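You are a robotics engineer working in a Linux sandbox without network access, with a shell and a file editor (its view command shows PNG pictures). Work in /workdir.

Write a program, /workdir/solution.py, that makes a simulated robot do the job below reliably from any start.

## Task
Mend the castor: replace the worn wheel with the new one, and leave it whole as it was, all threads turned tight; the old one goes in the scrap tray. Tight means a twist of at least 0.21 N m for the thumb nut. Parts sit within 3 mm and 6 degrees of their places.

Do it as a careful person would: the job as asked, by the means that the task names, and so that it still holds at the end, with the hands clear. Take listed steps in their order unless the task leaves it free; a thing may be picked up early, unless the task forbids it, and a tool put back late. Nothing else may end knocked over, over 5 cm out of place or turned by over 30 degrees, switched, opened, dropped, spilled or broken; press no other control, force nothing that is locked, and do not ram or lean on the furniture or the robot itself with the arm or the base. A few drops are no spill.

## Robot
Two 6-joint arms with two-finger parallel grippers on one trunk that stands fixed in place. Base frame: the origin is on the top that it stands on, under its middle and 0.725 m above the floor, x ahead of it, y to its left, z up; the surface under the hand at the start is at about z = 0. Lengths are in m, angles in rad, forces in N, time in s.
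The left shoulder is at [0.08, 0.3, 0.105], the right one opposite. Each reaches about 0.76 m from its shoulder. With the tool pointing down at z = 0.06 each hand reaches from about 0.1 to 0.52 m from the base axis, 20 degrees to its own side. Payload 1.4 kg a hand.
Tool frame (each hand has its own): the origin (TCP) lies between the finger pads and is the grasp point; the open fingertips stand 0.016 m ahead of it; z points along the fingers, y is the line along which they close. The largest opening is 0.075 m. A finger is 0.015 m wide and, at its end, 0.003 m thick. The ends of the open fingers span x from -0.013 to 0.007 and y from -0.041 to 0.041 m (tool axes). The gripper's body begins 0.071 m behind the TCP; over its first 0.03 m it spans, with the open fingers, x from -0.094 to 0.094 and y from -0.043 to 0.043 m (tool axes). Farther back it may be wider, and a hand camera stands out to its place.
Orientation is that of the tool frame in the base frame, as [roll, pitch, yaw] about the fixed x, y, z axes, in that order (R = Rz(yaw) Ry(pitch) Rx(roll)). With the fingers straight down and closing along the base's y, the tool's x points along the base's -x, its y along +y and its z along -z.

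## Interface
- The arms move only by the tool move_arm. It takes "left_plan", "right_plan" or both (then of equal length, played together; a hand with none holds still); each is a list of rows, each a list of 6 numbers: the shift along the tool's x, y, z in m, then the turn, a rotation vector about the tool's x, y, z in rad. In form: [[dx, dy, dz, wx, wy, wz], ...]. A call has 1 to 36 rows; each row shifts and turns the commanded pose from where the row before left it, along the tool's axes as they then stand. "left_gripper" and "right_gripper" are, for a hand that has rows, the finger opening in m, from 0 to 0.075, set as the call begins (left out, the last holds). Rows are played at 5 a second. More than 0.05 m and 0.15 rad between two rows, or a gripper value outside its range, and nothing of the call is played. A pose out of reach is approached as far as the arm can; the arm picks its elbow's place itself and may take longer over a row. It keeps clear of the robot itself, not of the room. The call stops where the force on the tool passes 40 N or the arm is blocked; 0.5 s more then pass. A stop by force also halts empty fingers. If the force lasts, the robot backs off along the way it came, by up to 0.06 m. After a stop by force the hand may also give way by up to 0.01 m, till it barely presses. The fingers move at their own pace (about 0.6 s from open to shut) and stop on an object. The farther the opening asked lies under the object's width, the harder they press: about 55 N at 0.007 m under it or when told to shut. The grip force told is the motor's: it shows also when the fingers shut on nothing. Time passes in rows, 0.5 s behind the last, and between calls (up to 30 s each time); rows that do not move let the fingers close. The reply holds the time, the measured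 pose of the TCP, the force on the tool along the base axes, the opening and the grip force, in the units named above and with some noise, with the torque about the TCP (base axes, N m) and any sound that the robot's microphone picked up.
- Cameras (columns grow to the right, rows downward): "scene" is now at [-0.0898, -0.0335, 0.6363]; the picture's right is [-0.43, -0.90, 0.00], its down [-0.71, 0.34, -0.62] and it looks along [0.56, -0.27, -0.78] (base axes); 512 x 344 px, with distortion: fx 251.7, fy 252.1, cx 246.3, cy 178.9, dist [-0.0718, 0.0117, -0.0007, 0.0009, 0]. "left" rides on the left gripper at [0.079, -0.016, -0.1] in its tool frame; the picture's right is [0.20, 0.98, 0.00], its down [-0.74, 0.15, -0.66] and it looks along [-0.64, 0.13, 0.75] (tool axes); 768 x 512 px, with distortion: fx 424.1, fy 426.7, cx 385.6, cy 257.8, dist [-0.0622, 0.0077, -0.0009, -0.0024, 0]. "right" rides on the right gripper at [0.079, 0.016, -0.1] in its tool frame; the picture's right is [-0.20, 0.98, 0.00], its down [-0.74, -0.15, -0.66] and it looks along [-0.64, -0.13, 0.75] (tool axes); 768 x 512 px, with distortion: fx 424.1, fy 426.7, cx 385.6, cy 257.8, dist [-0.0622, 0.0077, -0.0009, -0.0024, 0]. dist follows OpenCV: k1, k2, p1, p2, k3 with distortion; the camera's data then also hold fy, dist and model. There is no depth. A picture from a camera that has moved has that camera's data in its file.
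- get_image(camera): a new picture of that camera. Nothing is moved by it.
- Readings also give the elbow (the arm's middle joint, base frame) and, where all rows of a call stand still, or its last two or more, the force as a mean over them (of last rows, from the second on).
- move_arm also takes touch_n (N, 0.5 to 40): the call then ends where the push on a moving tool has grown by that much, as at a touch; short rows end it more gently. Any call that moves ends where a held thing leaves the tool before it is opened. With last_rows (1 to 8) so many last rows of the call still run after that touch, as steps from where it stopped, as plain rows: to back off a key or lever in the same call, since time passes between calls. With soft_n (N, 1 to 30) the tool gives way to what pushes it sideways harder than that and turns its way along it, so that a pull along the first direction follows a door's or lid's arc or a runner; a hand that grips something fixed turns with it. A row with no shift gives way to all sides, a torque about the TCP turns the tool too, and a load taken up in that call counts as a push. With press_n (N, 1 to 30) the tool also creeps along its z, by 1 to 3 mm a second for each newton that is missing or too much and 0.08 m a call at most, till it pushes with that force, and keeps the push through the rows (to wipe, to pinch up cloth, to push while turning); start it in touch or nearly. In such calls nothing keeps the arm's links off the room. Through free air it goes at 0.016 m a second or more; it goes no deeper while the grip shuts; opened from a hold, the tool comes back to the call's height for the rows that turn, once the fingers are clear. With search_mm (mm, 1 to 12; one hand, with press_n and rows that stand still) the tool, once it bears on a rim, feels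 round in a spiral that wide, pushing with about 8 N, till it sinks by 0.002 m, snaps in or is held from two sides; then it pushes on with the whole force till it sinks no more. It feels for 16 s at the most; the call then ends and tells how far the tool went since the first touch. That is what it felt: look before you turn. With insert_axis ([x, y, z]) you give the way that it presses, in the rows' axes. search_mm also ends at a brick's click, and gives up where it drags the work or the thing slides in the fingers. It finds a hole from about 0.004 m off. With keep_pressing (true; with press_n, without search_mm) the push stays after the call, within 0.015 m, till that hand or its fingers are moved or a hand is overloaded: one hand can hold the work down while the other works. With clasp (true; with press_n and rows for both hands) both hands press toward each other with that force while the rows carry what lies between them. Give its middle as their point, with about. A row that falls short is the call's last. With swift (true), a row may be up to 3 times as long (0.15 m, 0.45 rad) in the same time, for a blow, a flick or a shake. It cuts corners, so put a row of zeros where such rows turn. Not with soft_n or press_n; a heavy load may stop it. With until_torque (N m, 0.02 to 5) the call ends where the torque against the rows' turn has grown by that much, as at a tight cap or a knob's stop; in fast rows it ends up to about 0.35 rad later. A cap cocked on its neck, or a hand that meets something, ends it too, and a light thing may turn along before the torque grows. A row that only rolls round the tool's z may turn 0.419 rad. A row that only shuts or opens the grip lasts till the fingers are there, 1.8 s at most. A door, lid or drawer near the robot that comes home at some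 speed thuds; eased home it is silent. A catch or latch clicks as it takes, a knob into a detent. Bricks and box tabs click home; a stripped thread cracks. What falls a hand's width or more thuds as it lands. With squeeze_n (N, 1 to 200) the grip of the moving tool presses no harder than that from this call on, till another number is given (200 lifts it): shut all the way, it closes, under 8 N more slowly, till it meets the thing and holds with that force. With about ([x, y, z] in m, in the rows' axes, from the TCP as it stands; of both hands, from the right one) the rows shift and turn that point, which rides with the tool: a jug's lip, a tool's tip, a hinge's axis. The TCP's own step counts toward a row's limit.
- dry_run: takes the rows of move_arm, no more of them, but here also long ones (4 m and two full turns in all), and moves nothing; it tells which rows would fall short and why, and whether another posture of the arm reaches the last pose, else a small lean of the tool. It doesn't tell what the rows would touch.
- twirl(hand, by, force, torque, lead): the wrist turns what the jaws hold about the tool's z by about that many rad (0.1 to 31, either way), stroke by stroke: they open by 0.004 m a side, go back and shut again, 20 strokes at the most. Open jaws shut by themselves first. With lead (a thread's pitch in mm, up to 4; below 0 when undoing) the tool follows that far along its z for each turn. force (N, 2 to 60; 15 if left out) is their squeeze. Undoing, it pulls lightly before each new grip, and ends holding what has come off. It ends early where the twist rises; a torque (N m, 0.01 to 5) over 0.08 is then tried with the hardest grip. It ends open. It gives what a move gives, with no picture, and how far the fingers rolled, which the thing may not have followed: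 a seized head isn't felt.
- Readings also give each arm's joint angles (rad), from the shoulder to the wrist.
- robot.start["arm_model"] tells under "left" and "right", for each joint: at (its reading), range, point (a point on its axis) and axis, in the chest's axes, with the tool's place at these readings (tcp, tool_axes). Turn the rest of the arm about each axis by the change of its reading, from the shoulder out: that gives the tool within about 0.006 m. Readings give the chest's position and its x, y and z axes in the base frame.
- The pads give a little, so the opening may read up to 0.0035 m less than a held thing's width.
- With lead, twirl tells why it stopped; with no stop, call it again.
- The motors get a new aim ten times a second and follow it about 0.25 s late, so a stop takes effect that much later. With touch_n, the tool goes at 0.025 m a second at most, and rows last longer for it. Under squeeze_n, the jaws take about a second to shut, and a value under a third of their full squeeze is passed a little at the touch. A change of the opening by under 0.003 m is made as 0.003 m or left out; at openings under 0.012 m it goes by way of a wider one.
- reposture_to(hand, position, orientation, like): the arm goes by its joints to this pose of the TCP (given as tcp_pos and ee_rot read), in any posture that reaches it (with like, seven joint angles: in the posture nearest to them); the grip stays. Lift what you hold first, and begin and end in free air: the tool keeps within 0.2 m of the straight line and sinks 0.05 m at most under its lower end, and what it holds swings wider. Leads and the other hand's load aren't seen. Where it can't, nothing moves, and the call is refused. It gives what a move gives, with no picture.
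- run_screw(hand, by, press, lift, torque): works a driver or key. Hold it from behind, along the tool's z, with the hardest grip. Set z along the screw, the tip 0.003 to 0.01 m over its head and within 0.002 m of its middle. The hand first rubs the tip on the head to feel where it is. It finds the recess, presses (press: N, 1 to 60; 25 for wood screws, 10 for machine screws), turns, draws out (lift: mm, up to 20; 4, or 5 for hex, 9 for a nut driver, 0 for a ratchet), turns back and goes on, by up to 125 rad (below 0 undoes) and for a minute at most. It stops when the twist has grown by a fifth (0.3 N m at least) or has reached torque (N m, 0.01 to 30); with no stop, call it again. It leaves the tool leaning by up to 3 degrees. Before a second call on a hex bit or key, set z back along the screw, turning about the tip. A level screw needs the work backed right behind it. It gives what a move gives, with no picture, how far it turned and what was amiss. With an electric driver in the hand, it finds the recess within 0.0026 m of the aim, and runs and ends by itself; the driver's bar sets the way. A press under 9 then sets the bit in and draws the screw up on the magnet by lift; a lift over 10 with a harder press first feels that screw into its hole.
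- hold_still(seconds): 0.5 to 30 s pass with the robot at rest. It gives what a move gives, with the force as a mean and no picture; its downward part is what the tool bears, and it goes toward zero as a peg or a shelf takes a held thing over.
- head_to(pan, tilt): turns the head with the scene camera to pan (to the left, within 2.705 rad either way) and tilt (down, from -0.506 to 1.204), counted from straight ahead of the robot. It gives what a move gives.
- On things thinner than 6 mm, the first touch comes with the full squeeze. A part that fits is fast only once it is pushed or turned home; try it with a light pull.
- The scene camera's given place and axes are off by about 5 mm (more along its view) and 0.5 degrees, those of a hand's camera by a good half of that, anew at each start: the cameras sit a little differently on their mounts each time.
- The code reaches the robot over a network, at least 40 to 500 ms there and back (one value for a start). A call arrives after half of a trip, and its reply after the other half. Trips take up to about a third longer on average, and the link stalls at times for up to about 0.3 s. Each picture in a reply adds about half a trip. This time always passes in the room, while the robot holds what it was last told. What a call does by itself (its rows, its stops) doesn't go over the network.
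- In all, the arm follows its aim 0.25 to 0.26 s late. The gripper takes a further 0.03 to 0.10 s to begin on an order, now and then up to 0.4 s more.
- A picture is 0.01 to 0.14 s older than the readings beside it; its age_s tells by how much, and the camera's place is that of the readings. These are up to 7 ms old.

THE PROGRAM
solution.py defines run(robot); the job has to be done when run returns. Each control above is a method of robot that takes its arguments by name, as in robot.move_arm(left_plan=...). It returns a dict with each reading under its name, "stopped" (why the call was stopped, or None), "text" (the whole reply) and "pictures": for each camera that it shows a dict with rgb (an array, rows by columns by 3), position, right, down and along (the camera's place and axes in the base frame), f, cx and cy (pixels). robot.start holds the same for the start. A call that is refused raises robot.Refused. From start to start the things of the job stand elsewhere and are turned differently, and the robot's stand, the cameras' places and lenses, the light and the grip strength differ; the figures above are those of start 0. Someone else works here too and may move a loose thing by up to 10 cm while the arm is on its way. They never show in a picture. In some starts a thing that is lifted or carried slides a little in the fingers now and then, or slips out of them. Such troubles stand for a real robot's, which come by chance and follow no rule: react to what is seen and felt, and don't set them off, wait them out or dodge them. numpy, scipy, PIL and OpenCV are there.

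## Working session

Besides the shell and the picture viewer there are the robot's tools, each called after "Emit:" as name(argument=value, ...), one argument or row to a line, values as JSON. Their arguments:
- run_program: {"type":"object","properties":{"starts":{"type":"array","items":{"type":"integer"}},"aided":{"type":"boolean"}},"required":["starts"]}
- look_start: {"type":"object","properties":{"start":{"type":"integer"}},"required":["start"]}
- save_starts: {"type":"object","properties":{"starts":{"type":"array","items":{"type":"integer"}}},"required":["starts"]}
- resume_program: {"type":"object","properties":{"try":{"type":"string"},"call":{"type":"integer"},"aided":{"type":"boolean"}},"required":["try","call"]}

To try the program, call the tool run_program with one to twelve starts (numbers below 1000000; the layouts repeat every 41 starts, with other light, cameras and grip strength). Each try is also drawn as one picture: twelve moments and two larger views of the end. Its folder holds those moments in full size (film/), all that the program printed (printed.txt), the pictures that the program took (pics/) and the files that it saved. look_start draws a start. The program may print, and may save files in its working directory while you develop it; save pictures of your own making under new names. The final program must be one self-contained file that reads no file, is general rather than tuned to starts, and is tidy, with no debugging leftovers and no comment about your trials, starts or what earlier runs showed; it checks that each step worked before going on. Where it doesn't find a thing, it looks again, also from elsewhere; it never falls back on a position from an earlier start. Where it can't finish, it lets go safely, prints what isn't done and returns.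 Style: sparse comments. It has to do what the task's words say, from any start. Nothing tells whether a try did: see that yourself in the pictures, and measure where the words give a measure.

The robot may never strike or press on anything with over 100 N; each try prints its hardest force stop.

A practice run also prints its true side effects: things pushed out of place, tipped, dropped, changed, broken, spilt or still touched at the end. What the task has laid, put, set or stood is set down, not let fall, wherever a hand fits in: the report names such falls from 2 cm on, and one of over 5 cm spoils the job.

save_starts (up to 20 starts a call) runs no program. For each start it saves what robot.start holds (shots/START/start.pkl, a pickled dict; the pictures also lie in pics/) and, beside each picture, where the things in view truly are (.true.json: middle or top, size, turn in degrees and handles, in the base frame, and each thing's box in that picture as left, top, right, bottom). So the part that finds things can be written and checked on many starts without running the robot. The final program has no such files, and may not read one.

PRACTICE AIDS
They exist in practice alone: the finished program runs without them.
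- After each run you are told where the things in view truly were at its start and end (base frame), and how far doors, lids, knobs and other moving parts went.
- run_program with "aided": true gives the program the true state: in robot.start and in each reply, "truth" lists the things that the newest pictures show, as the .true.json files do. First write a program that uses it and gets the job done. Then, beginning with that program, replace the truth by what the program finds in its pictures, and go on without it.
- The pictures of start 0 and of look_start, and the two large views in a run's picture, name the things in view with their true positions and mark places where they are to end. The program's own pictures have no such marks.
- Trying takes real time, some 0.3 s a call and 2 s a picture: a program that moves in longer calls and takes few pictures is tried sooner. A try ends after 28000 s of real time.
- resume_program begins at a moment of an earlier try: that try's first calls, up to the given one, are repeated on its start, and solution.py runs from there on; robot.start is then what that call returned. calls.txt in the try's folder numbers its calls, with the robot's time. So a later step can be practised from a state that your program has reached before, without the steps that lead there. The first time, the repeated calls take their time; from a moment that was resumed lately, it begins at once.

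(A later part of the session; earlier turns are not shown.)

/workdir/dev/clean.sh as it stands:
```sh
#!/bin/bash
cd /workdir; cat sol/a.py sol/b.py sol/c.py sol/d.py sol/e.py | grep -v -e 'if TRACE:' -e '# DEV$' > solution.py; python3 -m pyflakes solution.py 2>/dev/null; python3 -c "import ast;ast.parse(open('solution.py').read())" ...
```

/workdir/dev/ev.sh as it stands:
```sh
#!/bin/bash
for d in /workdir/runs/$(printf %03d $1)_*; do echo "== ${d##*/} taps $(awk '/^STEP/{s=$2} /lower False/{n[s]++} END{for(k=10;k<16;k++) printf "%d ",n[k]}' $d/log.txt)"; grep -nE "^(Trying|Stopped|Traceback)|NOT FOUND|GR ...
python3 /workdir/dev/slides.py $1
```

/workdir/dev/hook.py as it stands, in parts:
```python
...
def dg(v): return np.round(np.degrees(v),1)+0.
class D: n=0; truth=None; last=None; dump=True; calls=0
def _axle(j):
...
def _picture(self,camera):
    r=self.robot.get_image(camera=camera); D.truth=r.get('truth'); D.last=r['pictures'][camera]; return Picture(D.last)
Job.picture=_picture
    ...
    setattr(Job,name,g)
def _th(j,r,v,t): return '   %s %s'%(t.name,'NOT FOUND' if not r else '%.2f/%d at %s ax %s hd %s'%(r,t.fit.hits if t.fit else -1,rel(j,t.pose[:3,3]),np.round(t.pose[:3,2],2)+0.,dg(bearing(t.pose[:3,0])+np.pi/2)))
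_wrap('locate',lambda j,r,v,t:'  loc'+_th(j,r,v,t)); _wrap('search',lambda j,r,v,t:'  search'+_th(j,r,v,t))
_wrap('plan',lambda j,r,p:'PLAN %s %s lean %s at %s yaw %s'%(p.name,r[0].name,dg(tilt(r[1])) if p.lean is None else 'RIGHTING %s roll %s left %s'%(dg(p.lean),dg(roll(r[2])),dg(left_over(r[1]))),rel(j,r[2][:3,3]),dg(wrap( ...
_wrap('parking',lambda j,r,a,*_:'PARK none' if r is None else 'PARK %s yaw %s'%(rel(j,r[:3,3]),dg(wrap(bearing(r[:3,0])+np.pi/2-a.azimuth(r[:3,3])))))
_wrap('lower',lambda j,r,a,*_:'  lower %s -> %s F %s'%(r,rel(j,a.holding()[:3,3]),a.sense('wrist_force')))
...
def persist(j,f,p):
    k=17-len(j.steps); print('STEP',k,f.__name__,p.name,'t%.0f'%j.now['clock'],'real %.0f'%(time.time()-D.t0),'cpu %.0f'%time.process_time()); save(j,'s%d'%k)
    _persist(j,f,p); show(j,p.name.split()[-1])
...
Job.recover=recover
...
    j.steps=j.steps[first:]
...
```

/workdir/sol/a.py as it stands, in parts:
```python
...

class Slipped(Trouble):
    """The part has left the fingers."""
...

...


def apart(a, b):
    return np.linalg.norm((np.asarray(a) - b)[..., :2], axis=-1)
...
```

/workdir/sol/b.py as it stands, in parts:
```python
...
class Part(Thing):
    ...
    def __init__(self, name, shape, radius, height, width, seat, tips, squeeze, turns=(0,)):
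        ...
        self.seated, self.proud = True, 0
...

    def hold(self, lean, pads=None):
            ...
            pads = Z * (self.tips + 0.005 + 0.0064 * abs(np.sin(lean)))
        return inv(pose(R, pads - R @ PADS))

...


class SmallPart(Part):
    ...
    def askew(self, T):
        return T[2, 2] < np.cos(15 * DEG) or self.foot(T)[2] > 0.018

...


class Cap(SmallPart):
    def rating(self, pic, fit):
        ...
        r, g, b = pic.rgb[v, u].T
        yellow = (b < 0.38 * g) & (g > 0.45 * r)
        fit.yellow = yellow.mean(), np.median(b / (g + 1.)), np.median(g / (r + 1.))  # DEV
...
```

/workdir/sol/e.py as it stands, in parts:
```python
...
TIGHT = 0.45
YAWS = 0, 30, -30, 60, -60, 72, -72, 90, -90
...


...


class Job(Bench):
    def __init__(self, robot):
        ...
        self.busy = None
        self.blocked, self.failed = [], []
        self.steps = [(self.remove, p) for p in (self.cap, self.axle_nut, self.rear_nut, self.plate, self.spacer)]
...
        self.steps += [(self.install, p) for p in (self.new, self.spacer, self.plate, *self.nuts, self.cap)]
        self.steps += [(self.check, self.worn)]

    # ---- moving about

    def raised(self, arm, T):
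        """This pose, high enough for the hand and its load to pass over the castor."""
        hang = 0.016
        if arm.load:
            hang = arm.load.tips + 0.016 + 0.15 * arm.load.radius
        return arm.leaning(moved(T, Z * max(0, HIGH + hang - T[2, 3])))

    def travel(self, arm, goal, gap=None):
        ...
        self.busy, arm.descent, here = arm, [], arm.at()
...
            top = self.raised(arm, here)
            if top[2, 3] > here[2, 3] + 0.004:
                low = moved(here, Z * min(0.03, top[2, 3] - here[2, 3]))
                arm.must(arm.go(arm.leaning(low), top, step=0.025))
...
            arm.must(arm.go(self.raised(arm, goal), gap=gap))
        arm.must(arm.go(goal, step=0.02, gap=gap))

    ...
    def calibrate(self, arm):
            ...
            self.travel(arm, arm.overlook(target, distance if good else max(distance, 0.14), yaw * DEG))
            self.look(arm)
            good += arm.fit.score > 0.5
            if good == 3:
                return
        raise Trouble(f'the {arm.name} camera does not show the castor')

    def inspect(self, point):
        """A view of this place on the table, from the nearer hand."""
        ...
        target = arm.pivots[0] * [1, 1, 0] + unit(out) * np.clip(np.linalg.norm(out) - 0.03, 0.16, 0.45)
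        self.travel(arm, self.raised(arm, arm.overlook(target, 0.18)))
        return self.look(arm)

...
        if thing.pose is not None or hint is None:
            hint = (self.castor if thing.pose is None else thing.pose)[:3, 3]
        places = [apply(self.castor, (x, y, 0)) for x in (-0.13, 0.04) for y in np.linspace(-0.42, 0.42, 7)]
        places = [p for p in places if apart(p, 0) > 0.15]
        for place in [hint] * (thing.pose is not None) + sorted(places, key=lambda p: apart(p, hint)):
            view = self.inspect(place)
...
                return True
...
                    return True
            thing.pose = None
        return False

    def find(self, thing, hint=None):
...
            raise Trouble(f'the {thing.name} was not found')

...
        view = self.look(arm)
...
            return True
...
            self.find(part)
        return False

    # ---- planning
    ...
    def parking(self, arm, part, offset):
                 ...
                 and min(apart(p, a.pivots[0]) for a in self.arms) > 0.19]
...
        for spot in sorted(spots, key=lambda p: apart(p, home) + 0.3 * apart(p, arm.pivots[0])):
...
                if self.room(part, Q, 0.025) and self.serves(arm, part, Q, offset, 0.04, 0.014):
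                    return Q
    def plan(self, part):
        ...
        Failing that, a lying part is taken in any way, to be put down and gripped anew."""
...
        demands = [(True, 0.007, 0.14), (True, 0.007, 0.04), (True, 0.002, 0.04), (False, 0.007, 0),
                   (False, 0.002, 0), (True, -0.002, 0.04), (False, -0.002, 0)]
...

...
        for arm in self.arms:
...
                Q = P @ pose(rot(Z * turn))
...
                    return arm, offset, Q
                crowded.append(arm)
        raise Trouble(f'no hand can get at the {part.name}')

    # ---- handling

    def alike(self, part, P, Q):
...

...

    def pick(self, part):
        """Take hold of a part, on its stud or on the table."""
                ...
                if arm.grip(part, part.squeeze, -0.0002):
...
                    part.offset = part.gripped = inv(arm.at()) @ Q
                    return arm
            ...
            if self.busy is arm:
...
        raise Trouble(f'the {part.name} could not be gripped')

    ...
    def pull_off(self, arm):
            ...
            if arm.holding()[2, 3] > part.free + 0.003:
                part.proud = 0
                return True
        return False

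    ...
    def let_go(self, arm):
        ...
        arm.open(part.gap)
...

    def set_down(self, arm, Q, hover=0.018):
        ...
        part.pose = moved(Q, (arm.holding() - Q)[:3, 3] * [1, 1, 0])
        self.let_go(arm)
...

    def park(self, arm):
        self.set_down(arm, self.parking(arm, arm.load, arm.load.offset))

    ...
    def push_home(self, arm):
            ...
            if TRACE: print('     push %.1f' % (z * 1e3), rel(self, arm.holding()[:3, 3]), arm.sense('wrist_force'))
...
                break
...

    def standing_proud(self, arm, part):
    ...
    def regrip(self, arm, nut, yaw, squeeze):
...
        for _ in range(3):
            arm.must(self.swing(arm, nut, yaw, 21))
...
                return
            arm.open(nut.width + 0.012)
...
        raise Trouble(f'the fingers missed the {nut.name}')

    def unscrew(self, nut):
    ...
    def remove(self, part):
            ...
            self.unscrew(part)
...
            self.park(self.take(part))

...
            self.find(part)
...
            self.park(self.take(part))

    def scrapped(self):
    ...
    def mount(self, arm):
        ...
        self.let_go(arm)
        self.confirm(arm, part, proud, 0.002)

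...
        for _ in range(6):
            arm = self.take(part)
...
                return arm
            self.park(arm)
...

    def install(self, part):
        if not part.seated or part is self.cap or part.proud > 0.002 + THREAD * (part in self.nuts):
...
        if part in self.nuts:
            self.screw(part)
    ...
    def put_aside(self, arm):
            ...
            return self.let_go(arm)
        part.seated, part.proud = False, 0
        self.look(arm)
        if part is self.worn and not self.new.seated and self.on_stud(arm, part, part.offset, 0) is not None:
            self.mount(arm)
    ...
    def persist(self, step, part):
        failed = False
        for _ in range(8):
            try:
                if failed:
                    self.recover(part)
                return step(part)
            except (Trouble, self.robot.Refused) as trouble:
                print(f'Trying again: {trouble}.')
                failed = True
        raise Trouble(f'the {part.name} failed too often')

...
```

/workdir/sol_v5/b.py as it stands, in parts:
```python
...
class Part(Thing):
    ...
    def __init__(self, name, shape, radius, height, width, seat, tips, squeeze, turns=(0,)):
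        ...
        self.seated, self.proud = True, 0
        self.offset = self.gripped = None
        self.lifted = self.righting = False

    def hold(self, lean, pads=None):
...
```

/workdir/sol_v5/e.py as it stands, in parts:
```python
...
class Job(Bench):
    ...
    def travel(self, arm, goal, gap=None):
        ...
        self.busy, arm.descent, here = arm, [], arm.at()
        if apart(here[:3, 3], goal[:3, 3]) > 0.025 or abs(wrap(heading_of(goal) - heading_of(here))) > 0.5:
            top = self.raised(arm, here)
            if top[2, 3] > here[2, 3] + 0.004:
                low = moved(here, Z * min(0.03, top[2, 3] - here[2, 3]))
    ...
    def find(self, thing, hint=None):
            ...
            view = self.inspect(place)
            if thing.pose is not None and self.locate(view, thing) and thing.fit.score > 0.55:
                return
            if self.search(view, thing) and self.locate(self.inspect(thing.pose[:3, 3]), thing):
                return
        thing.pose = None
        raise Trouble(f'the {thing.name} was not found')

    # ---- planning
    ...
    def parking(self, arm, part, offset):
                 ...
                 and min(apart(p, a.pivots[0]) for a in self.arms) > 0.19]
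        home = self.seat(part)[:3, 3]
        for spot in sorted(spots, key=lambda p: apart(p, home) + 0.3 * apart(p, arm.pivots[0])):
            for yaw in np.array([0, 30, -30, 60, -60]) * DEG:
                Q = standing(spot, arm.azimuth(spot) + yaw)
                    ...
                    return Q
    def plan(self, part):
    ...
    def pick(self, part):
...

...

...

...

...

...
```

```bash
cd /workdir; cp -r sol sol_v5; python3 - <<'P'
import re
def sub(f,a,b,n=1):
    s=open(f).read(); assert s.count(a)==n,(f,a,s.count(a)); open(f,'w').write(s.replace(a,b))
A,B,D,E='sol/a.py','sol/b.py','sol/d.py','sol/e.py'
sub(A,'''def apart(a, b):''','''def roll(T):
    return np.arctan2(T[2, 1], T[2, 2])


def apart(a, b):''')
sub(B,'''        self.offset = self.gripped = None
        self.lifted = self.righting = False
''','''        self.offset = self.gripped = self.lean = None
        self.lifted = False
''')
sub(B,'''        return inv(pose(R, pads - R @ PADS))
''','''        return inv(pose(R, pads - R @ PADS))

    def hover(self, T):
        """How far the fingertips must rise from the grip to be clear of it."""
        return 2 * self.depth(T) - self.tips + 0.012
''')
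sub(B,'''        return T[2, 2] < np.cos(15 * DEG) or self.foot(T)[2] > 0.018
''','''        return T[2, 2] < np.cos(15 * DEG) or self.foot(T)[2] > 0.018

    def hold_askew(self, T, lean):
        """The grip on it as it lies at T, for a hand that leans so far from the upright."""
        return self.hold(lean - roll(T), apply(inv(T), self.foot(T) + Z * max(self.depth(T), 0.0095)))
''')
sub(E,'''YAWS = 0, 30, -30, 60, -60, 72, -72, 90, -90

''','''YAWS = 0, 30, -30, 60, -60, 72, -72, 90, -90
LEANS = -34 * DEG, 39 * DEG


def left_over(offset):
    """The roll that a part keeps when the hand leans as far as it may to set it upright."""
    needed = np.arctan2(offset[2, 1], -offset[2, 2])
    return np.clip(needed, *LEANS) - needed

''')
sub(E,'''        self.steps += [(self.scrap, self.worn)]
''','''        self.steps += [(self.scrap, self.worn)] + [(self.gather, p) for p in (self.spacer, *self.nuts, self.cap)]
''')
sub(E,'''        if apart(here[:3, 3], goal[:3, 3]) > 0.025 or abs(wrap(heading_of(goal) - heading_of(here))) > 0.5:
            top = self.raised(arm, here)
''','''        if apart(here[:3, 3], goal[:3, 3]) > 0.025 or np.linalg.norm(log((inv(here) @ goal)[:3, :3])) > 0.6:
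            top = self.raised(arm, here)
''')
sub(E,'''            arm.must(arm.go(self.raised(arm, goal), gap=gap))
''','''            if here[:3, 2] @ goal[:3, 2] < np.cos(45 * DEG):
                arm.must(arm.go(arm.overlook(top[:3, 3], 0.01)))
            arm.must(arm.go(self.raised(arm, goal), gap=gap))
''')
sub(E,'''    def find(self, thing, hint=None):
        """Look for a thing where it was last seen, then all over the bench."""
''','''    def seek(self, thing, hint=None):
        """Look for a thing where it was last seen, then all over the bench. Tells whether it was found."""
''')
sub(E,'''            if thing.pose is not None and self.locate(view, thing) and thing.fit.score > 0.55:
                return
            if self.search(view, thing) and self.locate(self.inspect(thing.pose[:3, 3]), thing):
                return
        thing.pose = None
        raise Trouble(f'the {thing.name} was not found')
''','''            if thing.pose is not None and self.locate(view, thing) > thing.certain:
                return True
            if self.search(view, thing) > thing.likely:
                if self.locate(self.inspect(thing.pose[:3, 3]), thing) > thing.certain:
                    return True
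            thing.pose = None
        return False

    def find(self, thing, hint=None):
        if not self.seek(thing, hint):
            raise Trouble(f'the {thing.name} was not found')

    def follow(self, arm, part):
        """Look at a lying part again. False if it had to be searched for."""
        view = self.look(arm)
        if self.locate(view, part):
            return True
        if self.search(view, part) < part.certain:
            self.find(part)
        return False
''')
sub(E,'''        home = self.seat(part)[:3, 3]
        for spot in sorted(spots, key=lambda p: apart(p, home) + 0.3 * apart(p, arm.pivots[0])):
            for yaw in np.array([0, 30, -30, 60, -60]) * DEG:
                Q = standing(spot, arm.azimuth(spot) + yaw)
''','''        home, yaws, stance = self.seat(part)[:3, 3], YAWS[:5], np.eye(4)
        if part.lean is not None:
            yaws, stance = YAWS, part.resting(rot(X * left_over(offset)))
        for spot in sorted(spots, key=lambda p: apart(p, home) + 0.3 * apart(p, arm.pivots[0])):
            for yaw in yaws:
                Q = standing(spot, arm.azimuth(spot) + yaw * DEG) @ stance
''')
sub(E,'''        start, crowded = self.seat(part) if part.seated else part.pose, []
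''','''        start, crowded, part.lean = self.seat(part) if part.seated else part.pose, [], None
        if not part.seated and part.askew(start):
            return self.plan_righting(part)
''')
sub(E,'''    # ---- handling
''','''    def plan_righting(self, part):
        """A grip on a part that lies askew, leaning against the way that it has to be turned."""
        P, grips, crowded = part.pose, [], []
        for arm in self.arms:
            turns = np.array([0, np.pi]) - np.arctan2(P[2, 0], P[2, 1])
            if tilt(P) < 15 * DEG:
                turns = np.arange(12) * np.pi / 6
            for turn, lean in product(turns, np.linspace(*LEANS, 13)):
                Q = P @ pose(rot(Z * turn))
                yaw = wrap(bearing(Q[:3, 0]) + np.pi / 2 - arm.azimuth(Q[:3, 3]))
                cost = abs(left_over(part.hold_askew(Q, lean))) + 0.3 * abs(lean) + 0.03 * abs(yaw)
                grips.append((cost + 0.3 * apart(arm.pivots[0], Q[:3, 3]), arm, Q, lean))
        for margin, (_, arm, Q, lean) in product((0.005, 0, -0.002), sorted(grips, key=lambda g: g[0])):
            offset, part.lean = part.hold_askew(Q, lean), lean
            if crowded.count(arm) < 2 and self.serves(arm, part, Q, offset, 0.035, margin, 0.08):
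                if self.parking(arm, part, offset) is not None:
                    return arm, offset, Q
                crowded.append(arm)
        raise Trouble(f'no hand can get at the {part.name}')

    # ---- handling
''')
sub(E,'''        self.failed = []
        for _ in range(6):
            arm, offset, Q = self.plan(part)
            hover = part.height - part.tips + 0.012
            self.travel(arm, arm.leaning(moved(Q @ inv(offset), Z * hover)), part.gap)
            for rise in (0.006, 0) if part.seated else (0.006, 0, None):
                view = self.look(arm)
                if not part.seated:
                    if not self.locate(view, part):
                        self.trace(part, view)
                        break
                    if apart(Q[:3, 3], part.pose[:3, 3]) > 0.012:
                        break
                    Q = self.alike(part, part.pose, Q)
''','''        self.failed = []
        if not part.seated and part.pose is None:
            self.find(part)
        for _ in range(8):
            arm, offset, Q = self.plan(part)
            self.travel(arm, arm.leaning(moved(Q @ inv(offset), Z * part.hover(Q))), part.gap)
            for rise in (0.006, 0) if part.seated else (0.006, 0, None):
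                if part.seated:
                    self.look(arm)
                elif self.follow(arm, part) and self.unmoved(part, Q):
                    Q = self.alike(part, part.pose, Q)
                    offset = offset if part.lean is None else part.hold_askew(Q, part.lean)
                else:
                    break
''')
sub(E,'''    def pick(self, part):''','''    def unmoved(self, part, Q):
        return apart(Q[:3, 3], part.pose[:3, 3]) < 0.012 and Q[:3, 2] @ part.pose[:3, 2] > np.cos(20 * DEG)

    def pick(self, part):''')
sub(E,'''                    arm.load, part.pose, self.failed = part, None, []
''','''                    arm.load, part.pose, part.lifted, self.failed = part, None, False, []
''')
sub(E,'''                self.lift(arm, hover)
''','''                self.lift(arm, part.hover(Q))
''')
sub(E,'''        self.look(arm)
        if not seated:
''','''        self.look(arm)
        part.lifted = True
        if not seated:
''')
sub(E,'''        self.lift(arm, part.height - part.tips + 0.012)
''','''        self.lift(arm, part.hover(arm.at() @ part.offset))
''')
sub(E,'''        self.let_go(arm)
        view = self.look(arm)
        if not self.locate(view, part):
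            self.trace(part, view)
''','''        self.let_go(arm)
        self.follow(arm, part)
''')
sub(E,'''            if stop or arm.sense('wrist_force')[2] > min(rest + (16 if arm.snapped else 30), 36):
                break
''','''            pressed = arm.sense('wrist_force')[2] > min(rest + (16 if arm.snapped else 30), 36)
            if stop or pressed or apart(arm.holding()[:3, 3], P[:3, 3]) > 0.004:
                break
        if not arm.snapped:
            raise Trouble('the cap did not snap on')
''')
sub(E,'''        arm.must(self.swing(arm, nut, yaw, 21))
        if not arm.grip(nut, squeeze):
            raise Trouble(f'the fingers missed the {nut.name}')
''','''        """Turn the open hand back and grip the nut; higher up, if the fingertips catch the plate."""
        for _ in range(3):
            arm.must(self.swing(arm, nut, yaw, 21))
            if arm.grip(nut, squeeze, 0.0003):
                return
            arm.open(nut.width + 0.012)
            nut.proud += 0.0015
        raise Trouble(f'the fingers missed the {nut.name}')
''')
sub(E,'''        if part.seated or part.pose[2, 3] > 0.02:
            self.park(self.take(part))
''','''        if part.seated or part.pose is not None and part.foot(part.pose)[2] > 0.018:
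            self.park(self.take(part))

    def gather(self, part):
        """Fetch a part that has fallen where the new wheel would cover it."""
        if part.pose is None:
            self.find(part)
        if apart(part.pose[:3, 3], self.castor[:3, 3]) < 0.08:
            self.park(self.take(part))
''')
sub(E,'''        self.confirm(arm, part, proud, 0.0005 if part is self.cap and not arm.snapped else 0.002)
''','''        self.confirm(arm, part, proud, 0.002)

    def take_upright(self, part):
        """Take a part; put it down and grip it anew till the grip serves for putting it on."""
        for _ in range(6):
            arm = self.take(part)
            if part.lean is None and self.on_stud(arm, part, part.offset, -0.01) is not None:
                return arm
            self.park(arm)
        raise Trouble(f'no good grip on the {part.name} was found')
''')
sub(E,'''            arm = self.take(part)
            if self.on_stud(arm, part, part.offset, -0.01) is None:
                self.park(arm)
                arm = self.take(part)
            self.mount(arm)
''','''            self.mount(self.take_upright(part))
''')
sub(E,'''    def trace(self, part, view=None):
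        """Find out where a lying part has got to."""
        if view is None or not self.search(view, part):
            self.find(part)

''','')
sub(E,'''        part.seated, part.proud = False, 0
        if part is self.worn''','''        part.seated, part.proud = False, 0
        self.look(arm)
        if part is self.worn''')
sub(E,'''            part.proud = 0
            self.find(part)
''','''            part.proud = 0
            self.seek(part)
''')
H='dev/hook.py'
sub(H,'k=13-len(j.steps)','k=17-len(j.steps)')
sub(H,'def steps(j,first=0,last=13):','def steps(j,first=0,last=17):')
sub(H,"""'%.2f/%d at %s tilt %s hd %s'%(t.fit.score if t.fit else -1,t.fit.hits if t.fit else -1,rel(j,t.pose[:3,3]),dg(t.pose[:2,2]),dg(bearing(t.pose[:3,1]))))""","""'%.2f/%d at %s ax %s hd %s'%(r,t.fit.hits if t.fit else -1,rel(j,t.pose[:3,3]),np.round(t.pose[:3,2],2)+0.,dg(bearing(t.pose[:3,0])+np.pi/2)))""")
sub(H,"""'PLAN %s %s lean %s at %s yaw %s'%(p.name,r[0].name,dg(tilt(r[1])),rel(j,r[2][:3,3]),dg(wrap(bearing(r[2][:3,1])-r[0].azimuth(r[2][:3,3])))))""","""'PLAN %s %s lean %s at %s yaw %s'%(p.name,r[0].name,dg(tilt(r[1])) if p.lean is None else 'RIGHTING %s roll %s left %s'%(dg(p.lean),dg(roll(r[2])),dg(left_over(r[1]))),rel(j,r[2][:3,3]),dg(wrap(bearing(r[2][:3,0])+np.pi/2-r[0].azimuth(r[2][:3,3])))))""")
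sub(H,"""dg(wrap(bearing(r[:3,1])-a.azimuth(r[:3,3])))""","""dg(wrap(bearing(r[:3,0])+np.pi/2-a.azimuth(r[:3,3])))""")
sub('dev/ev.sh','for(k=6;k<12;k++)','for(k=10;k<16;k++)')
P
dev/clean.sh; cp solution_039.py solution.py; grep -h "push " runs/0*/log.txt | head -40; for s in 0 1 3 4 5 17 34 37; do dev/cn.sh 38 $s; done; cat dev/slides.py
```

```text
1664 solution.py
038_start0 d0:50 d1:125 d2:199 d3:219 r32:222 d4:264 r43:267 d5:352
038_start1 d0:52 d1:124 d2:199 d3:220 r32:223 d4:265 r43:268
038_start3 d0:50 d1:124 d2:210 d3:229 r32:232 d4:280 r43:283 d5:336
038_start4 d0:51 d1:126 d2:198 d3:219 r32:222
038_start5 d0:51 d1:126 d2:201 d3:223 r32:226 d4:286 r48:289
038_start17 d0:50 d1:124 d2:197 d3:218 r32:221 d4:248 r40:251 d5:339
038_start34 d0:47 d1:119 d2:191 d3:211 r32:214 d4:276 r45:279 d5:322
038_start37 d0:51 d1:125 d2:200 d3:221 r32:224 d4:277 r45:280
import sys,re,glob,numpy as np
for d in sorted(glob.glob('/workdir/runs/%03d_*'%int(sys.argv[1]))):
    last=None
    for l in open(d+'/log.txt'):
        if 'picked gap' in l: last=None
        m=re.match(r'(L\d+).*\| (.*) ([\d.]+)/(\d+) off \[(.*?)\]',l)
        if m:
            o=np.array(m[5].split(),float)
            if last is not None and np.abs(o-last).max()>1.0: print(d.split('_')[-1],m[1],m[2],m[3],last,'->',o)
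            last=o
```

```bash
cd /workdir; cat > dev/e18.py <<'P'

def run(robot):
    global TRACE
    j=auto(robot,'038'); part=next(p for p in j.parts if not p.seated and p.pose is None)
    for p in j.parts[j.parts.index(part)+1:6]: print(p.name,p.seated)
    part=[p for p in j.parts[:6] if not p.seated and p.pose is None][-1]
    print('@',part.name); part.pose=standing(j.ground(j.seat(part)[:3,3]),0)
    j.recover(part); j.persist(j.remove,part)
    j.persist(j.install,part); save(j,'end'); j.withdraw()
P
dev/mk.sh dev/hook.py dev/e18.py
```

```text
(no output)
```

Emit:
resume_program(
  try="038_start0",
  call=50,
  aided=true,
)

```text
start 0: the program crashed; ended at 5986 s after 1261 calls; force stops 0; side effects: none; picture: runs/045_start0/film.png
truly, at the start (base frame, m): new wheel middle [0.308, 0.042, 0.031], turned 170.0 degrees; side plate middle [0.3, -0.159, 0.099], turned -90.0 degrees; thumb nut middle [0.3, -0.203, 0.111], turned -90.0 degrees; thumb nut middle [0.3, -0.115, 0.111], turned -90.0 degrees; yellow axle cap middle [0.3, -0.115, 0.126], turned -90.0 degrees; worn wheel middle [0.3, -0.115, 0.059], turned -90.0 degrees; castor fork in its holder middle [0.3, -0.178, 0.068], turned -90.0 degrees; scrap tray middle [0.31, -0.45, 0.023], turned -90.0 degrees; repair board middle [0.32, -0.115, 0.005], turned -90.0 degrees; castor leaflet middle [0.572, -0.118, 0.133], turned -93.0 degrees; yut throwing stick middle [0.43, 0.582, 0.046], turned -90.0 degrees; yut throwing stick middle [0.43, 0.614, 0.046], turned -90.0 degrees; game tray middle [0.43, 0.63, 0.05], turned -180.0 degrees; new year envelope middle [0.65, 0.65, 0.036], its own corners [[0.597, 0.564, 0.035], [0.687, 0.556, 0.035], [0.703, 0.736,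 0.035], [0.613, 0.744, 0.035]], 100% lying open
truly, at the end (base frame, m): new wheel middle [0.308, 0.042, 0.031], turned 170.0 degrees; side plate middle [0.3, -0.159, 0.099], turned -90.0 degrees; thumb nut middle [0.3, -0.203, 0.111], turned -90.0 degrees; thumb nut middle [0.3, -0.115, 0.111], turned -90.0 degrees; yellow axle cap middle [0.195, -0.199, 0.009], turned -31.0 degrees; worn wheel middle [0.3, -0.115, 0.059], turned -90.0 degrees; scrap tray top [0.31, -0.45, 0.013], turned -90.0 degrees; scrap tray middle [0.31, -0.45, 0.023], turned -90.0 degrees; castor fork in its holder middle [0.3, -0.178, 0.068], turned -90.0 degrees; repair board middle [0.32, -0.115, 0.005], turned -90.0 degrees; yut throwing stick middle [0.43, 0.582, 0.046], turned -90.0 degrees; yut throwing stick middle [0.43, 0.614, 0.046], turned -90.0 degrees; game tray middle [0.43, 0.63, 0.05], turned -180.0 degrees; castor leaflet middle [0.572, -0.118, 0.133], turned -93.0 degrees; yut throwing stick middle [0.43, 0.646, 0.046], turned -90.0 degrees; yut throwing stick middle [0.43, 0.678, 0.046], turned -90.0 degrees
truly, parts that move: ginger sweet carton back flap turns from 0 (shut) to 108 (open) degrees: 106 at the start, 106 to 106 on the way, 106 at the end; ginger sweet carton left flap turns from 0 (shut) to 108 (open) degrees: 100 at the start, 100 to 100 on the way, 100 at the end; ginger sweet carton right flap turns from 0 (shut) to 108 (open) degrees: 98 at the start, 98 to 98 on the way, 98 at the end
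@ restore (0.0, '/workdir/runs/038_start0/d0.state') 90.0
@ cap
Trying again: the cap was not found.
Trying again: the cap was not found.
Trying again: the cap was not found.
Trying again: the cap was not found.
Trying again: the cap was not found.
Trying again: the cap was not found.
Trying again: the cap was not found.
Trying again: the cap was not found.
Traceback (most recent call last):
  File "solution.py", line 1785, in run
    j.persist(j.install,part); save(j,'end'); j.withdraw()
    ~~~~~~~~~^^^^^^^^^^^^^^^^
  File "solution.py", line 1758, in persist
    _persist(j,f,p); show(j,p.name.split()[-1])
    ~~~~~~~~^^^^^^^
  File "solution.py", line 1646, in persist
    raise Trouble(f'the {part.name} failed too often')
<run_path>.Trouble: the cap failed too often
```

```bash
cd /workdir; ls -d runs/04[45]*; head -60 runs/045_start0/log.txt | cut -c1-170; cat dev/w.py | head -50
```

```text
runs/045_start0
@ restore (0.0, '/workdir/runs/038_start0/d0.state') 90.0
axle nut True
rear nut True
side plate True
spacer True
worn wheel True
@ cap
RECOVER cap
SAVED r11 90.0
  lift None -> [ -5.9  -3.9 208.6] F [-0.1  1.4 -1.5]
L11 r t94 sc 0.79/556 inn [ 0.8  0.1 -0.2] 0.1 tcp [ -4.8  -2.  182. ]
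  proud cap None 0.26/12
L12 r t96 sc 0.76/677 inn [-0.6  0.9 -0.1] 0.2 tcp [-32.7 -23.8 180.1]
  loc   cap NOT FOUND
  search   cap NOT FOUND
L13 r t123 sc 0.78/583 inn [ 0.4 -0.5 -0.1] 0.2 tcp [  4.  -25.7 179.1]
  search   cap NOT FOUND
L14 r t149 sc 0.73/529 inn [-1.7  0.7 -0.3] 0.3 tcp [-146.1  -24.6  179.6]
  search   cap NOT FOUND
L15 l t177 sc 0.74/557 inn [-0.2  0.2  1.1] 0.1 tcp [  1.  180.5 181.2]
  search   cap NOT FOUND
L16 r t203 sc 0.73/570 inn [ 1.5 -1.3  0.8] 0.4 tcp [   6.8 -145.9  181. ]
  search   cap NOT FOUND
L17 l t236 sc 0.79/407 inn [-1.1 -0.5  0. ] 0.1 tcp [-145.9  175.5  180.1]
  search   cap NOT FOUND
L18 r t260 sc 0.75/633 inn [-0.2  0.   0.4] 0.1 tcp [ -89.7 -124.7  179.9]
  search   cap NOT FOUND
L19 l t286 sc 0.83/190 inn [ 0.3 -1.6  0.3] 0.6 tcp [ -0.7 298.  178.7]
  search   cap NOT FOUND
L20 r t306 sc 0.83/71 inn [ 0.3  0.4 -0.3] 0.1 tcp [   3.9 -266.7  180.1]
  search   cap NOT FOUND
L21 l t327 sc 0.84/165 inn [ 0.5 -0.7 -0.1] 0.5 tcp [-141.2  287.8  179.5]
  search   cap NOT FOUND
L22 r t349 sc 0.83/79 inn [ 0.  -0.5 -0.8] 0.3 tcp [-115.7 -290.5  178.9]
  search   cap NOT FOUND
L23 l t374 sc 0.98/53 inn [-0.1  0.3 -0.1] 0.2 tcp [ -5.1 418.4 179.1]
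  search   cap NOT FOUND
L24 r t390 sc 0.99/46 inn [ 0.   0.3 -0.3] 0.1 tcp [   8.8 -392.   176.9]
  search   cap NOT FOUND
L25 r t406 sc 0.98/47 inn [0.2 0.5 0. ] 0.1 tcp [-142.4 -386.5  178.3]
  search   cap NOT FOUND
L26 l t425 sc 0.97/58 inn [ 0.   0.  -0.1] 0.1 tcp [-77.2 422.  181.4]
  search   cap NOT FOUND
     truth yellow axle cap [-105.  -84.    9.] -31.0 154
STEP 0 remove cap t425 real 414 cpu 277
SAVED s0 425.2
     truth yellow axle cap [-105.  -84.    9.] -31.0 154
STEP 0 install cap t425 real 414 cpu 277
SAVED s0 425.2
L27 r t444 sc 0.77/553 inn [ 1.4 -1.3  0.2] 0.3 tcp [  7.  -23.4 182.5]
  search   cap NOT FOUND
L28 r t473 sc 0.73/508 inn [-0.9  0.3 -0.8] 0.3 tcp [-144.7  -27.5  179.2]
  search   cap NOT FOUND
L29 l t504 sc 0.75/567 inn [-0.1  1.9  1.3] 0.3 tcp [  2.9 181.8 178.5]
  search   cap NOT FOUND
L30 r t530 sc 0.73/576 inn [0.4 0.  1. ] 0.3 tcp [   2.  -147.4  181.6]
  search   cap NOT FOUND
L31 l t562 sc 0.80/395 inn [-1.2 -0.5  0.1] 0.4 tcp [-148.3  178.6  179.3]
  search   cap NOT FOUND
L32 r t587 sc 0.75/636 inn [-0.3  0.2  0.6] 0.1 tcp [ -90.1 -125.1  182.5]
# w.py run cols scale [box x0,y0,x1,y1|-] draw(0/1) idx...
import pickle,glob,sys
exec(''.join(open('/workdir/sol/%s.py'%k).read() for k in 'abcde'))
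class R: start=pickle.load(open('/workdir/shots/0/start.pkl','rb')); Refused=KeyError
J=Job(R); BY={p.name:p for p in J.parts}
def draw(pic,items,screens=(),sc=1,box=None):
    im=cv2.resize(pic.rgb[:,:,::-1],None,fx=sc,fy=sc,interpolation=cv2.INTER_CUBIC if sc>=1 else cv2.INTER_AREA)
    for k,(sh,T) in enumerate(items):
        i=visible(pic,sh,T,[o for o in screens if o[0] is not sh]); P=sh.seen(T)[0][i]
        for u in (pic.project(P)+.5)*sc-.5: cv2.circle(im,tuple(np.round(u*8).astype(int)),6,[(0,255,255),(255,0,255),(255,255,0),(0,255,0)][min(k,3)],-1,cv2.LINE_AA,3)
    if pic.size[0]>600: im=im[::-1,::-1]
    else: im=cv2.copyMakeBorder(im,0,int(512*sc)-im.shape[0]+1,0,int(768*sc)-im.shape[1]+1,0)[:round(512*sc),:round(768*sc)]
    if box: im=im[int(box[1]*sc):int(box[3]*sc),int(box[0]*sc):int(box[2]*sc)]
    return im.copy()
def rundir(r):
    r=str(r).split('_'); return sorted(glob.glob('/workdir/runs/%03d_start%s'%(int(r[0]),r[1] if len(r)>1 else '*')))[0]
def dump(run,k):
    d=pickle.load(open('%s/p%03d.pkl'%(rundir(run),int(k)),'rb')); pic=Picture(d['pic']); scr=[]
    for n,(s,T) in d['parts'].items(): BY[n].seated=s; BY[n].pose=T
    if d.get('M') is not None: scr=[(hand_shape(d['gap']),d['M'],.0015)]
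    if d['load']: scr.append((BY[d['load'][0]].shape,d['M']@d['load'][1],.002))
    for n,v in d.get('seats',{}).items(): BY[n].seat=v
    J.tray.pose=d.get('tray'); J.castor=d['castor']; return d,pic,scr
if __name__=='__main__':
    run,cols,sc=sys.argv[1],int(sys.argv[2]),float(sys.argv[3]); box=None if sys.argv[4]=='-' else list(map(int,sys.argv[4].split(','))); ims=[]
    for k in sys.argv[6:]:
        d,pic,scr=dump(*(k.split(':') if ':' in k else (run,k))); items=[]
        if int(sys.argv[5]):
            items=[(J.assembly(),d['T']@d['castor'])]+[s[:2] for s in scr[1:]]+[(p.shape,d['T']@p.pose) for p in J.parts+[J.tray] if not p.seated and p.pose is not None and not(d['load'] and d['load'][0]==p.name)]
        im=draw(pic,items,scr,sc,box); cv2.putText(im,k,(3,16),0,.6,(0,255,255),2); ims.append(im)
    while len(ims)%cols: ims.append(ims[0]*0)
    cv2.imwrite('/workdir/pics/m.png',np.vstack([np.hstack(ims[k:k+cols]) for k in range(0,len(ims),cols)]))
```

```bash
cd /workdir; cp solution_039.py solution.py; python3 - <<'P'
s=open('dev/hook.py').read()
s=s.replace("""    r=self.robot.get_image(camera=camera); D.truth""","""    if time.time()-D.t0>D.limit: raise SystemExit('dev time limit')
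    r=self.robot.get_image(camera=camera); D.truth""").replace("class D: n=0;","class D: limit=900; n=0;")
open('dev/hook.py','w').write(s)
P
python3 dev/w.py 45 2 0.8 - 0 12 14 18 22
```

```text
(no output)
```

View /workdir/pics/m.png

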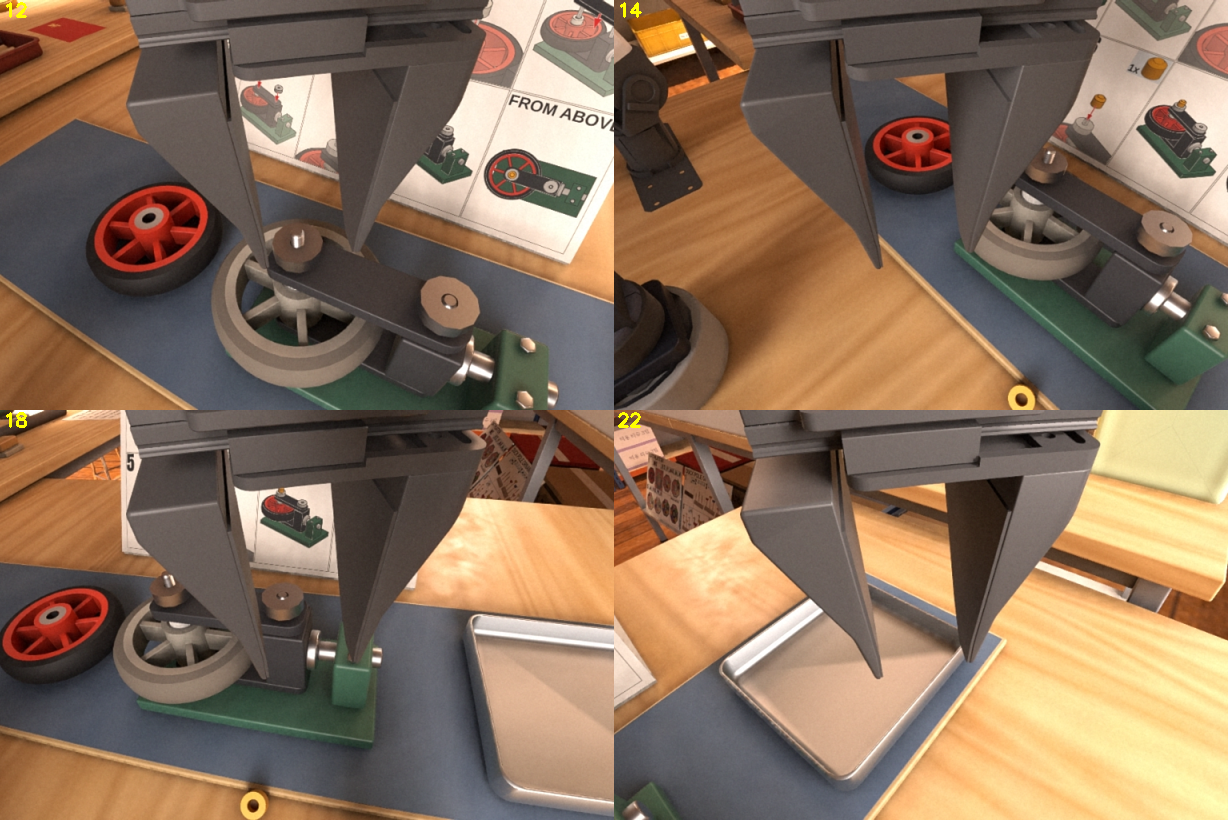

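```bash
cd /workdir; cat > dev/t34.py <<'P'
import sys,time; sys.path.insert(0,'/workdir/dev')
from w import *
np.set_printoptions(suppress=True,precision=3,linewidth=170)
for k in sys.argv[2:]:
    d,pic,scr=dump(sys.argv[1],k); v=View(pic,d['T'],scr); c=J.cap
    p=J.castor[:3,3]+[-.105,-.084,0]
    print(k,'uv',pic.project(apply(v.T,p+Z*.008)),'rgb',pic.rgb[int(pic.project(apply(v.T,p+Z*.008))[1]),int(pic.project(apply(v.T,p+Z*.008))[0])-14:][:30:4].tolist())
    scr2=J.screens(v,c)
    for stances,_ in c.stances():
        st=[]
        for S in stances:
            g=moved(S,p)
            st+=[(m,T,g) for m,T in slide(pic,c.shape,v.T@g,scr2,c.middle,30,sides=3)]
        fs=[refine(pic,c.shape,T,scr2,c.middle,c.slack(g),v.T@g,v.T[:3,:3]) for m,T,g in sorted(st,key=lambda s:-s[0])[:8]]
        f=max(fs,key=lambda f:f.merit); r=c.rating(pic,f)
        print('   ',round(f.score,2),round(f.hits),round(f.least,2),r,np.array(f.yellow),(inv(v.T)@f.pose)[:3,2],apply(inv(v.T)@f.pose,c.middle)-J.castor[:3,3])
P
python3 dev/t34.py 45 14 18 28 32
```

```text
14 uv [257.33   14.008] rgb [[255, 208, 93], [255, 210, 92], [138, 91, 28], [116, 78, 48], [88, 54, 33], [66, 29, 10], [255, 212, 106], [255, 215, 103]]
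    0.96 47 0.9 0 [0.018 0.46  0.82 ] [ 0.255 -0.046 -0.966] [-0.107 -0.085  0.009]
    0.68 31 0.5 0 [0.044 0.465 0.825] [ 0.366 -0.927  0.084] [-0.107 -0.083  0.009]
    0.98 52 0.93 0 [0.018 0.456 0.82 ] [ 0.355  0.032 -0.934] [-0.107 -0.084  0.011]
18 uv [448.972  18.976] rgb [[177, 109, 32], [255, 209, 103], [255, 206, 108], [68, 37, 19], [67, 32, 19], [75, 32, 9], [195, 142, 63], [255, 207, 98]]
    0.93 52 0.85 0 [0.009 0.483 0.816] [ 0.159  0.182 -0.97 ] [-0.107 -0.083  0.007]
    0.73 33 0.57 0 [0.08  0.488 0.806] [-0.141  0.98   0.143] [-0.106 -0.085  0.009]
    0.88 60 0.75 0 [0.062 0.488 0.805] [ 0.419  0.039 -0.907] [-0.105 -0.085  0.01 ]
28 uv [263.357  16.121] rgb [[255, 219, 105], [251, 212, 92], [169, 118, 46], [127, 83, 52], [104, 66, 43], [67, 35, 10], [255, 216, 110], [254, 217, 105]]
    0.96 49 0.9 0 [0.009 0.467 0.84 ] [ 0.267 -0.027 -0.963] [-0.107 -0.085  0.009]
    0.62 30 0.46 0 [0.027 0.475 0.843] [ 0.482 -0.868  0.117] [-0.107 -0.083  0.009]
    0.97 54 0.93 0 [0.    0.461 0.84 ] [ 0.352  0.045 -0.935] [-0.107 -0.084  0.011]
32 uv [448.357  19.935] rgb [[199, 132, 51], [254, 208, 101], [239, 197, 114], [70, 41, 29], [67, 38, 22], [88, 42, 12], [255, 205, 110], [255, 211, 104]]
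    0.93 52 0.85 0 [0.009 0.484 0.812] [ 0.155  0.182 -0.971] [-0.107 -0.084  0.007]
    0.69 32 0.52 0 [0.027 0.49  0.812] [-0.148  0.98   0.133] [-0.106 -0.085  0.009]
    0.94 57 0.86 0 [0.018 0.483 0.815] [ 0.268  0.234 -0.934] [-0.107 -0.084  0.011]
```

```bash
cd /workdir; cat > dev/sub.py <<'P'
A,B,C,D,E=('/workdir/sol/%s.py'%k for k in 'abcde'); H='/workdir/dev/hook.py'
def sub(f,a,b,n=1):
    s=open(f).read(); assert s.count(a)==n,(f,a,s.count(a)); open(f,'w').write(s.replace(a,b))
P
cd dev; python3 - <<'P'
from sub import *
sub(B,'b < 0.38 * g','b < 0.6 * g')
sub(A,'''class Slipped(Trouble):''','''class Lost(Trouble):
    """A thing is not in sight anywhere."""


class Slipped(Trouble):''')
sub(E,"raise Trouble(f'the {thing.name} was not found')","raise Lost(f'the {thing.name} was not found')")
sub(E,'''    def inspect(self, point):''','''    def inspect(self, point, yaw=0):''')
sub(E,'''arm.overlook(target, 0.18)))''','''arm.overlook(target, 0.18, yaw * DEG)))''')
sub(E,'''        places = [apply(self.castor, (x, y, 0)) for x in (-0.13, 0.04) for y in np.linspace(-0.42, 0.42, 7)]
        places = [p for p in places if apart(p, 0) > 0.15]
        for place in [hint] * (thing.pose is not None) + sorted(places, key=lambda p: apart(p, hint)):
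            view = self.inspect(place)
''','''        views = [(apply(self.castor, (x, y, 0)), yaw) for x, yaw in ((0.04, 0), (-0.13, 0), (-0.08, 80), (-0.08, -80))
                 for y in np.linspace(-0.42, 0.42, 4 if yaw else 7)]
        views = sorted((v for v in views if apart(v[0], 0) > 0.15), key=lambda v: apart(v[0], hint) + abs(v[1]) / 1e3)
        for place, yaw in [(hint, 0)] * (thing.pose is not None) + views:
            view = self.inspect(place, yaw)
''')
sub(E,'''                if self.locate(self.inspect(thing.pose[:3, 3]), thing) > thing.certain:
''','''                if self.locate(self.inspect(thing.pose[:3, 3], yaw), thing) > thing.certain:
''')
sub(E,'''        failed = False
        for _ in range(8):
            try:
                if failed:
                    self.recover(part)
                return step(part)
            except (Trouble, self.robot.Refused) as trouble:
                print(f'Trying again: {trouble}.')
                failed = True
''','''        failures = 0
        while failures < 8:
            try:
                if failures:
                    self.recover(part)
                return step(part)
            except (Trouble, self.robot.Refused) as trouble:
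                print(f'Trying again: {trouble}.')
                failures += 4 if isinstance(trouble, Lost) else 1
''')
P
cat > t35.py <<'P'
import sys,time; sys.path.insert(0,'/workdir/dev')
from w import *
d,pic,scr=dump('45',12); ims=[]
for p in J.parts: p.pose=None; p.seated=p is not J.new
for cx,cy in ((.30,-.115),(.25,.035)):
    J.castor=standing([cx,cy,0],np.pi/2); J.tray.pose=None
    views = [(apply(J.castor, (x, y, 0)), yaw) for x, yaw in ((0.04, 0), (-0.13, 0), (-0.08, 80), (-0.08, -80)) for y in np.linspace(-0.42, 0.42, 4 if yaw else 7)]
    gx,gy=np.meshgrid(np.arange(.56,0,-.005),np.arange(.6,-.6,-.005),indexing='ij'); G=np.c_[gx.ravel(),gy.ravel(),0*gx.ravel()+.012]
    n=np.zeros((2,len(G)))
    for point,yaw in views:
        if apart(point,0)<.15: continue
        arm=min(J.arms,key=lambda a:apart(a.pivots[0],point)); out=(point-arm.pivots[0])*[1,1,0]
        target=arm.pivots[0]*[1,1,0]+unit(out)*np.clip(np.linalg.norm(out)-.03,.16,.45)
        try: T=arm.overlook(target,.18,yaw*DEG)
        except Trouble as t: print(t); continue
        if yaw: print(arm.name,target.round(2),yaw,np.degrees(tilt(T)).round())
        M=inv(Picture(R.start['pictures'][arm.name]).pose)@arm.reading(); V=M@inv(T); P=apply(V,G)
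        uv=pic.project(P); ok=(P[:,2]>0)&((uv>20)&(uv<pic.size-20)).all(1)&(np.linalg.norm(P,axis=1)<.5)
        ok[ok]=~hand_shape(.034).hides(M,P[ok],.003); ok[ok]=~J.assembly().hides(V@J.castor,P[ok],.003)
        n[int(yaw!=0)]+=ok
    im=np.stack([np.minimum(n[1],2)*120,np.minimum(n[0],2)*120,0*n[0]],-1).reshape(*gx.shape,3).astype(np.uint8); im=cv2.resize(im,None,fx=3,fy=3,interpolation=0)
    for x,y in ((.08,.3),(.08,-.3),(cx,cy)): cv2.circle(im,(int((.6-y)/.005*3),int((.56-x)/.005*3)),6,(0,0,255),-1)
    ims.append(im)
cv2.imwrite('/workdir/pics/m.png',np.vstack(ims))
P
python3 t35.py | tr '\n' ';'
```

```text
right [ 0.2  -0.51  0.  ] 80 1.0;right [ 0.21 -0.26  0.  ] 80 8.0;left [0.2  0.05 0.  ] 80 2.0;left [0.22 0.3  0.  ] 80 8.0;right [ 0.2  -0.51  0.  ] -80 1.0;right [ 0.21 -0.26  0.  ] -80 8.0;left [0.2  0.05 0.  ] -80 2.0;left [0.22 0.3  0.  ] -80 8.0;right [ 0.19 -0.4   0.  ] 80 8.0;right [ 0.16 -0.13  0.  ] 80 4.0;left [0.17 0.18 0.  ] 80 8.0;left [0.15 0.43 0.  ] 80 8.0;right [ 0.19 -0.4   0.  ] -80 8.0;right [ 0.16 -0.13  0.  ] -80 4.0;left [0.17 0.18 0.  ] -80 8.0;left [0.15 0.43 0.  ] -80 8.0;
```

View /workdir/pics/m.png

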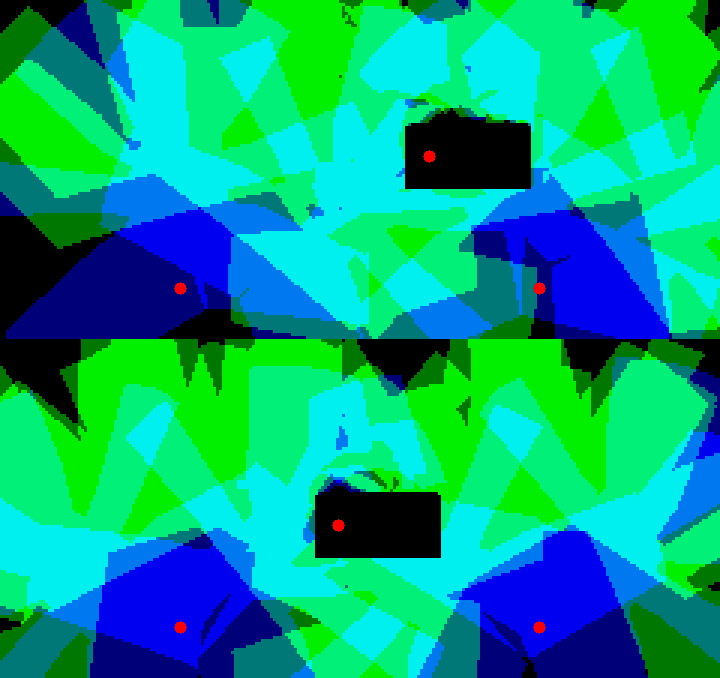

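```bash
cd /workdir; dev/mk.sh dev/hook.py dev/e18.py
```

```text
(no output)
```

Emit:
resume_program(
  try="038_start0",
  call=50,
  aided=true,
)

```text
start 0: the program crashed; ended at 240 s after 75 calls; force stops 0; side effects: none; picture: runs/046_start0/film.png
truly, at the start (base frame, m): new wheel middle [0.308, 0.042, 0.031], turned 170.0 degrees; side plate middle [0.3, -0.159, 0.099], turned -90.0 degrees; thumb nut middle [0.3, -0.203, 0.111], turned -90.0 degrees; thumb nut middle [0.3, -0.115, 0.111], turned -90.0 degrees; yellow axle cap middle [0.3, -0.115, 0.126], turned -90.0 degrees; worn wheel middle [0.3, -0.115, 0.059], turned -90.0 degrees; castor fork in its holder middle [0.3, -0.178, 0.068], turned -90.0 degrees; scrap tray middle [0.31, -0.45, 0.023], turned -90.0 degrees; repair board middle [0.32, -0.115, 0.005], turned -90.0 degrees; castor leaflet middle [0.572, -0.118, 0.133], turned -93.0 degrees; yut throwing stick middle [0.43, 0.582, 0.046], turned -90.0 degrees; yut throwing stick middle [0.43, 0.614, 0.046], turned -90.0 degrees; game tray middle [0.43, 0.63, 0.05], turned -180.0 degrees; new year envelope middle [0.65, 0.65, 0.036], its own corners [[0.597, 0.564, 0.035], [0.687, 0.556, 0.035], [0.703, 0.736, 0.035], [0.613, 0.744, 0.035]], 100% lying open
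truly, at the end (base frame, m): new wheel middle [0.308, 0.042, 0.031], turned 170.0 degrees; white spacer middle [0.3, -0.115, 0.087], turned -90.0 degrees; side plate middle [0.3, -0.159, 0.099], turned -90.0 degrees; thumb nut middle [0.3, -0.203, 0.111], turned -90.0 degrees; thumb nut middle [0.3, -0.115, 0.111], turned -90.0 degrees; yellow axle cap middle [0.195, -0.199, 0.009], turned -31.0 degrees; worn wheel middle [0.3, -0.115, 0.059], turned -90.0 degrees; scrap tray top [0.31, -0.45, 0.013], turned -90.0 degrees; castor fork in its holder middle [0.3, -0.178, 0.068], turned -90.0 degrees; repair board middle [0.32, -0.115, 0.005], turned -90.0 degrees; scrap tray middle [0.31, -0.45, 0.023], turned -90.0 degrees; yut throwing stick middle [0.43, 0.582, 0.046], turned -90.0 degrees; yut throwing stick middle [0.43, 0.614, 0.046], turned -90.0 degrees; game tray middle [0.43, 0.63, 0.05], turned -180.0 degrees; yut throwing stick middle [0.43, 0.646, 0.046], turned -90.0 degrees; castor leaflet middle [0.572, -0.118, 0.133], turned -93.0 degrees
@ restore (0.0, '/workdir/runs/038_start0/d0.state') 90.0
@ cap
Trying again: no hand can get at the cap.
Trying again: no hand can get at the cap.
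Trying again: no hand can get at the cap.
Trying again: no hand can get at the cap.
Trying again: no hand can get at the cap.
Trying again: no hand can get at the cap.
Trying again: no hand can get at the cap.
Trying again: no hand can get at the cap.
Traceback (most recent call last):
  File "solution.py", line 1791, in run
    j.persist(j.install,part); save(j,'end'); j.withdraw()
    ~~~~~~~~~^^^^^^^^^^^^^^^^
  File "solution.py", line 1764, in persist
    _persist(j,f,p); show(j,p.name.split()[-1])
    ~~~~~~~~^^^^^^^
  File "solution.py", line 1651, in persist
    raise Trouble(f'the {part.name} failed too often')
<run_path>.Trouble: the cap failed too often
```

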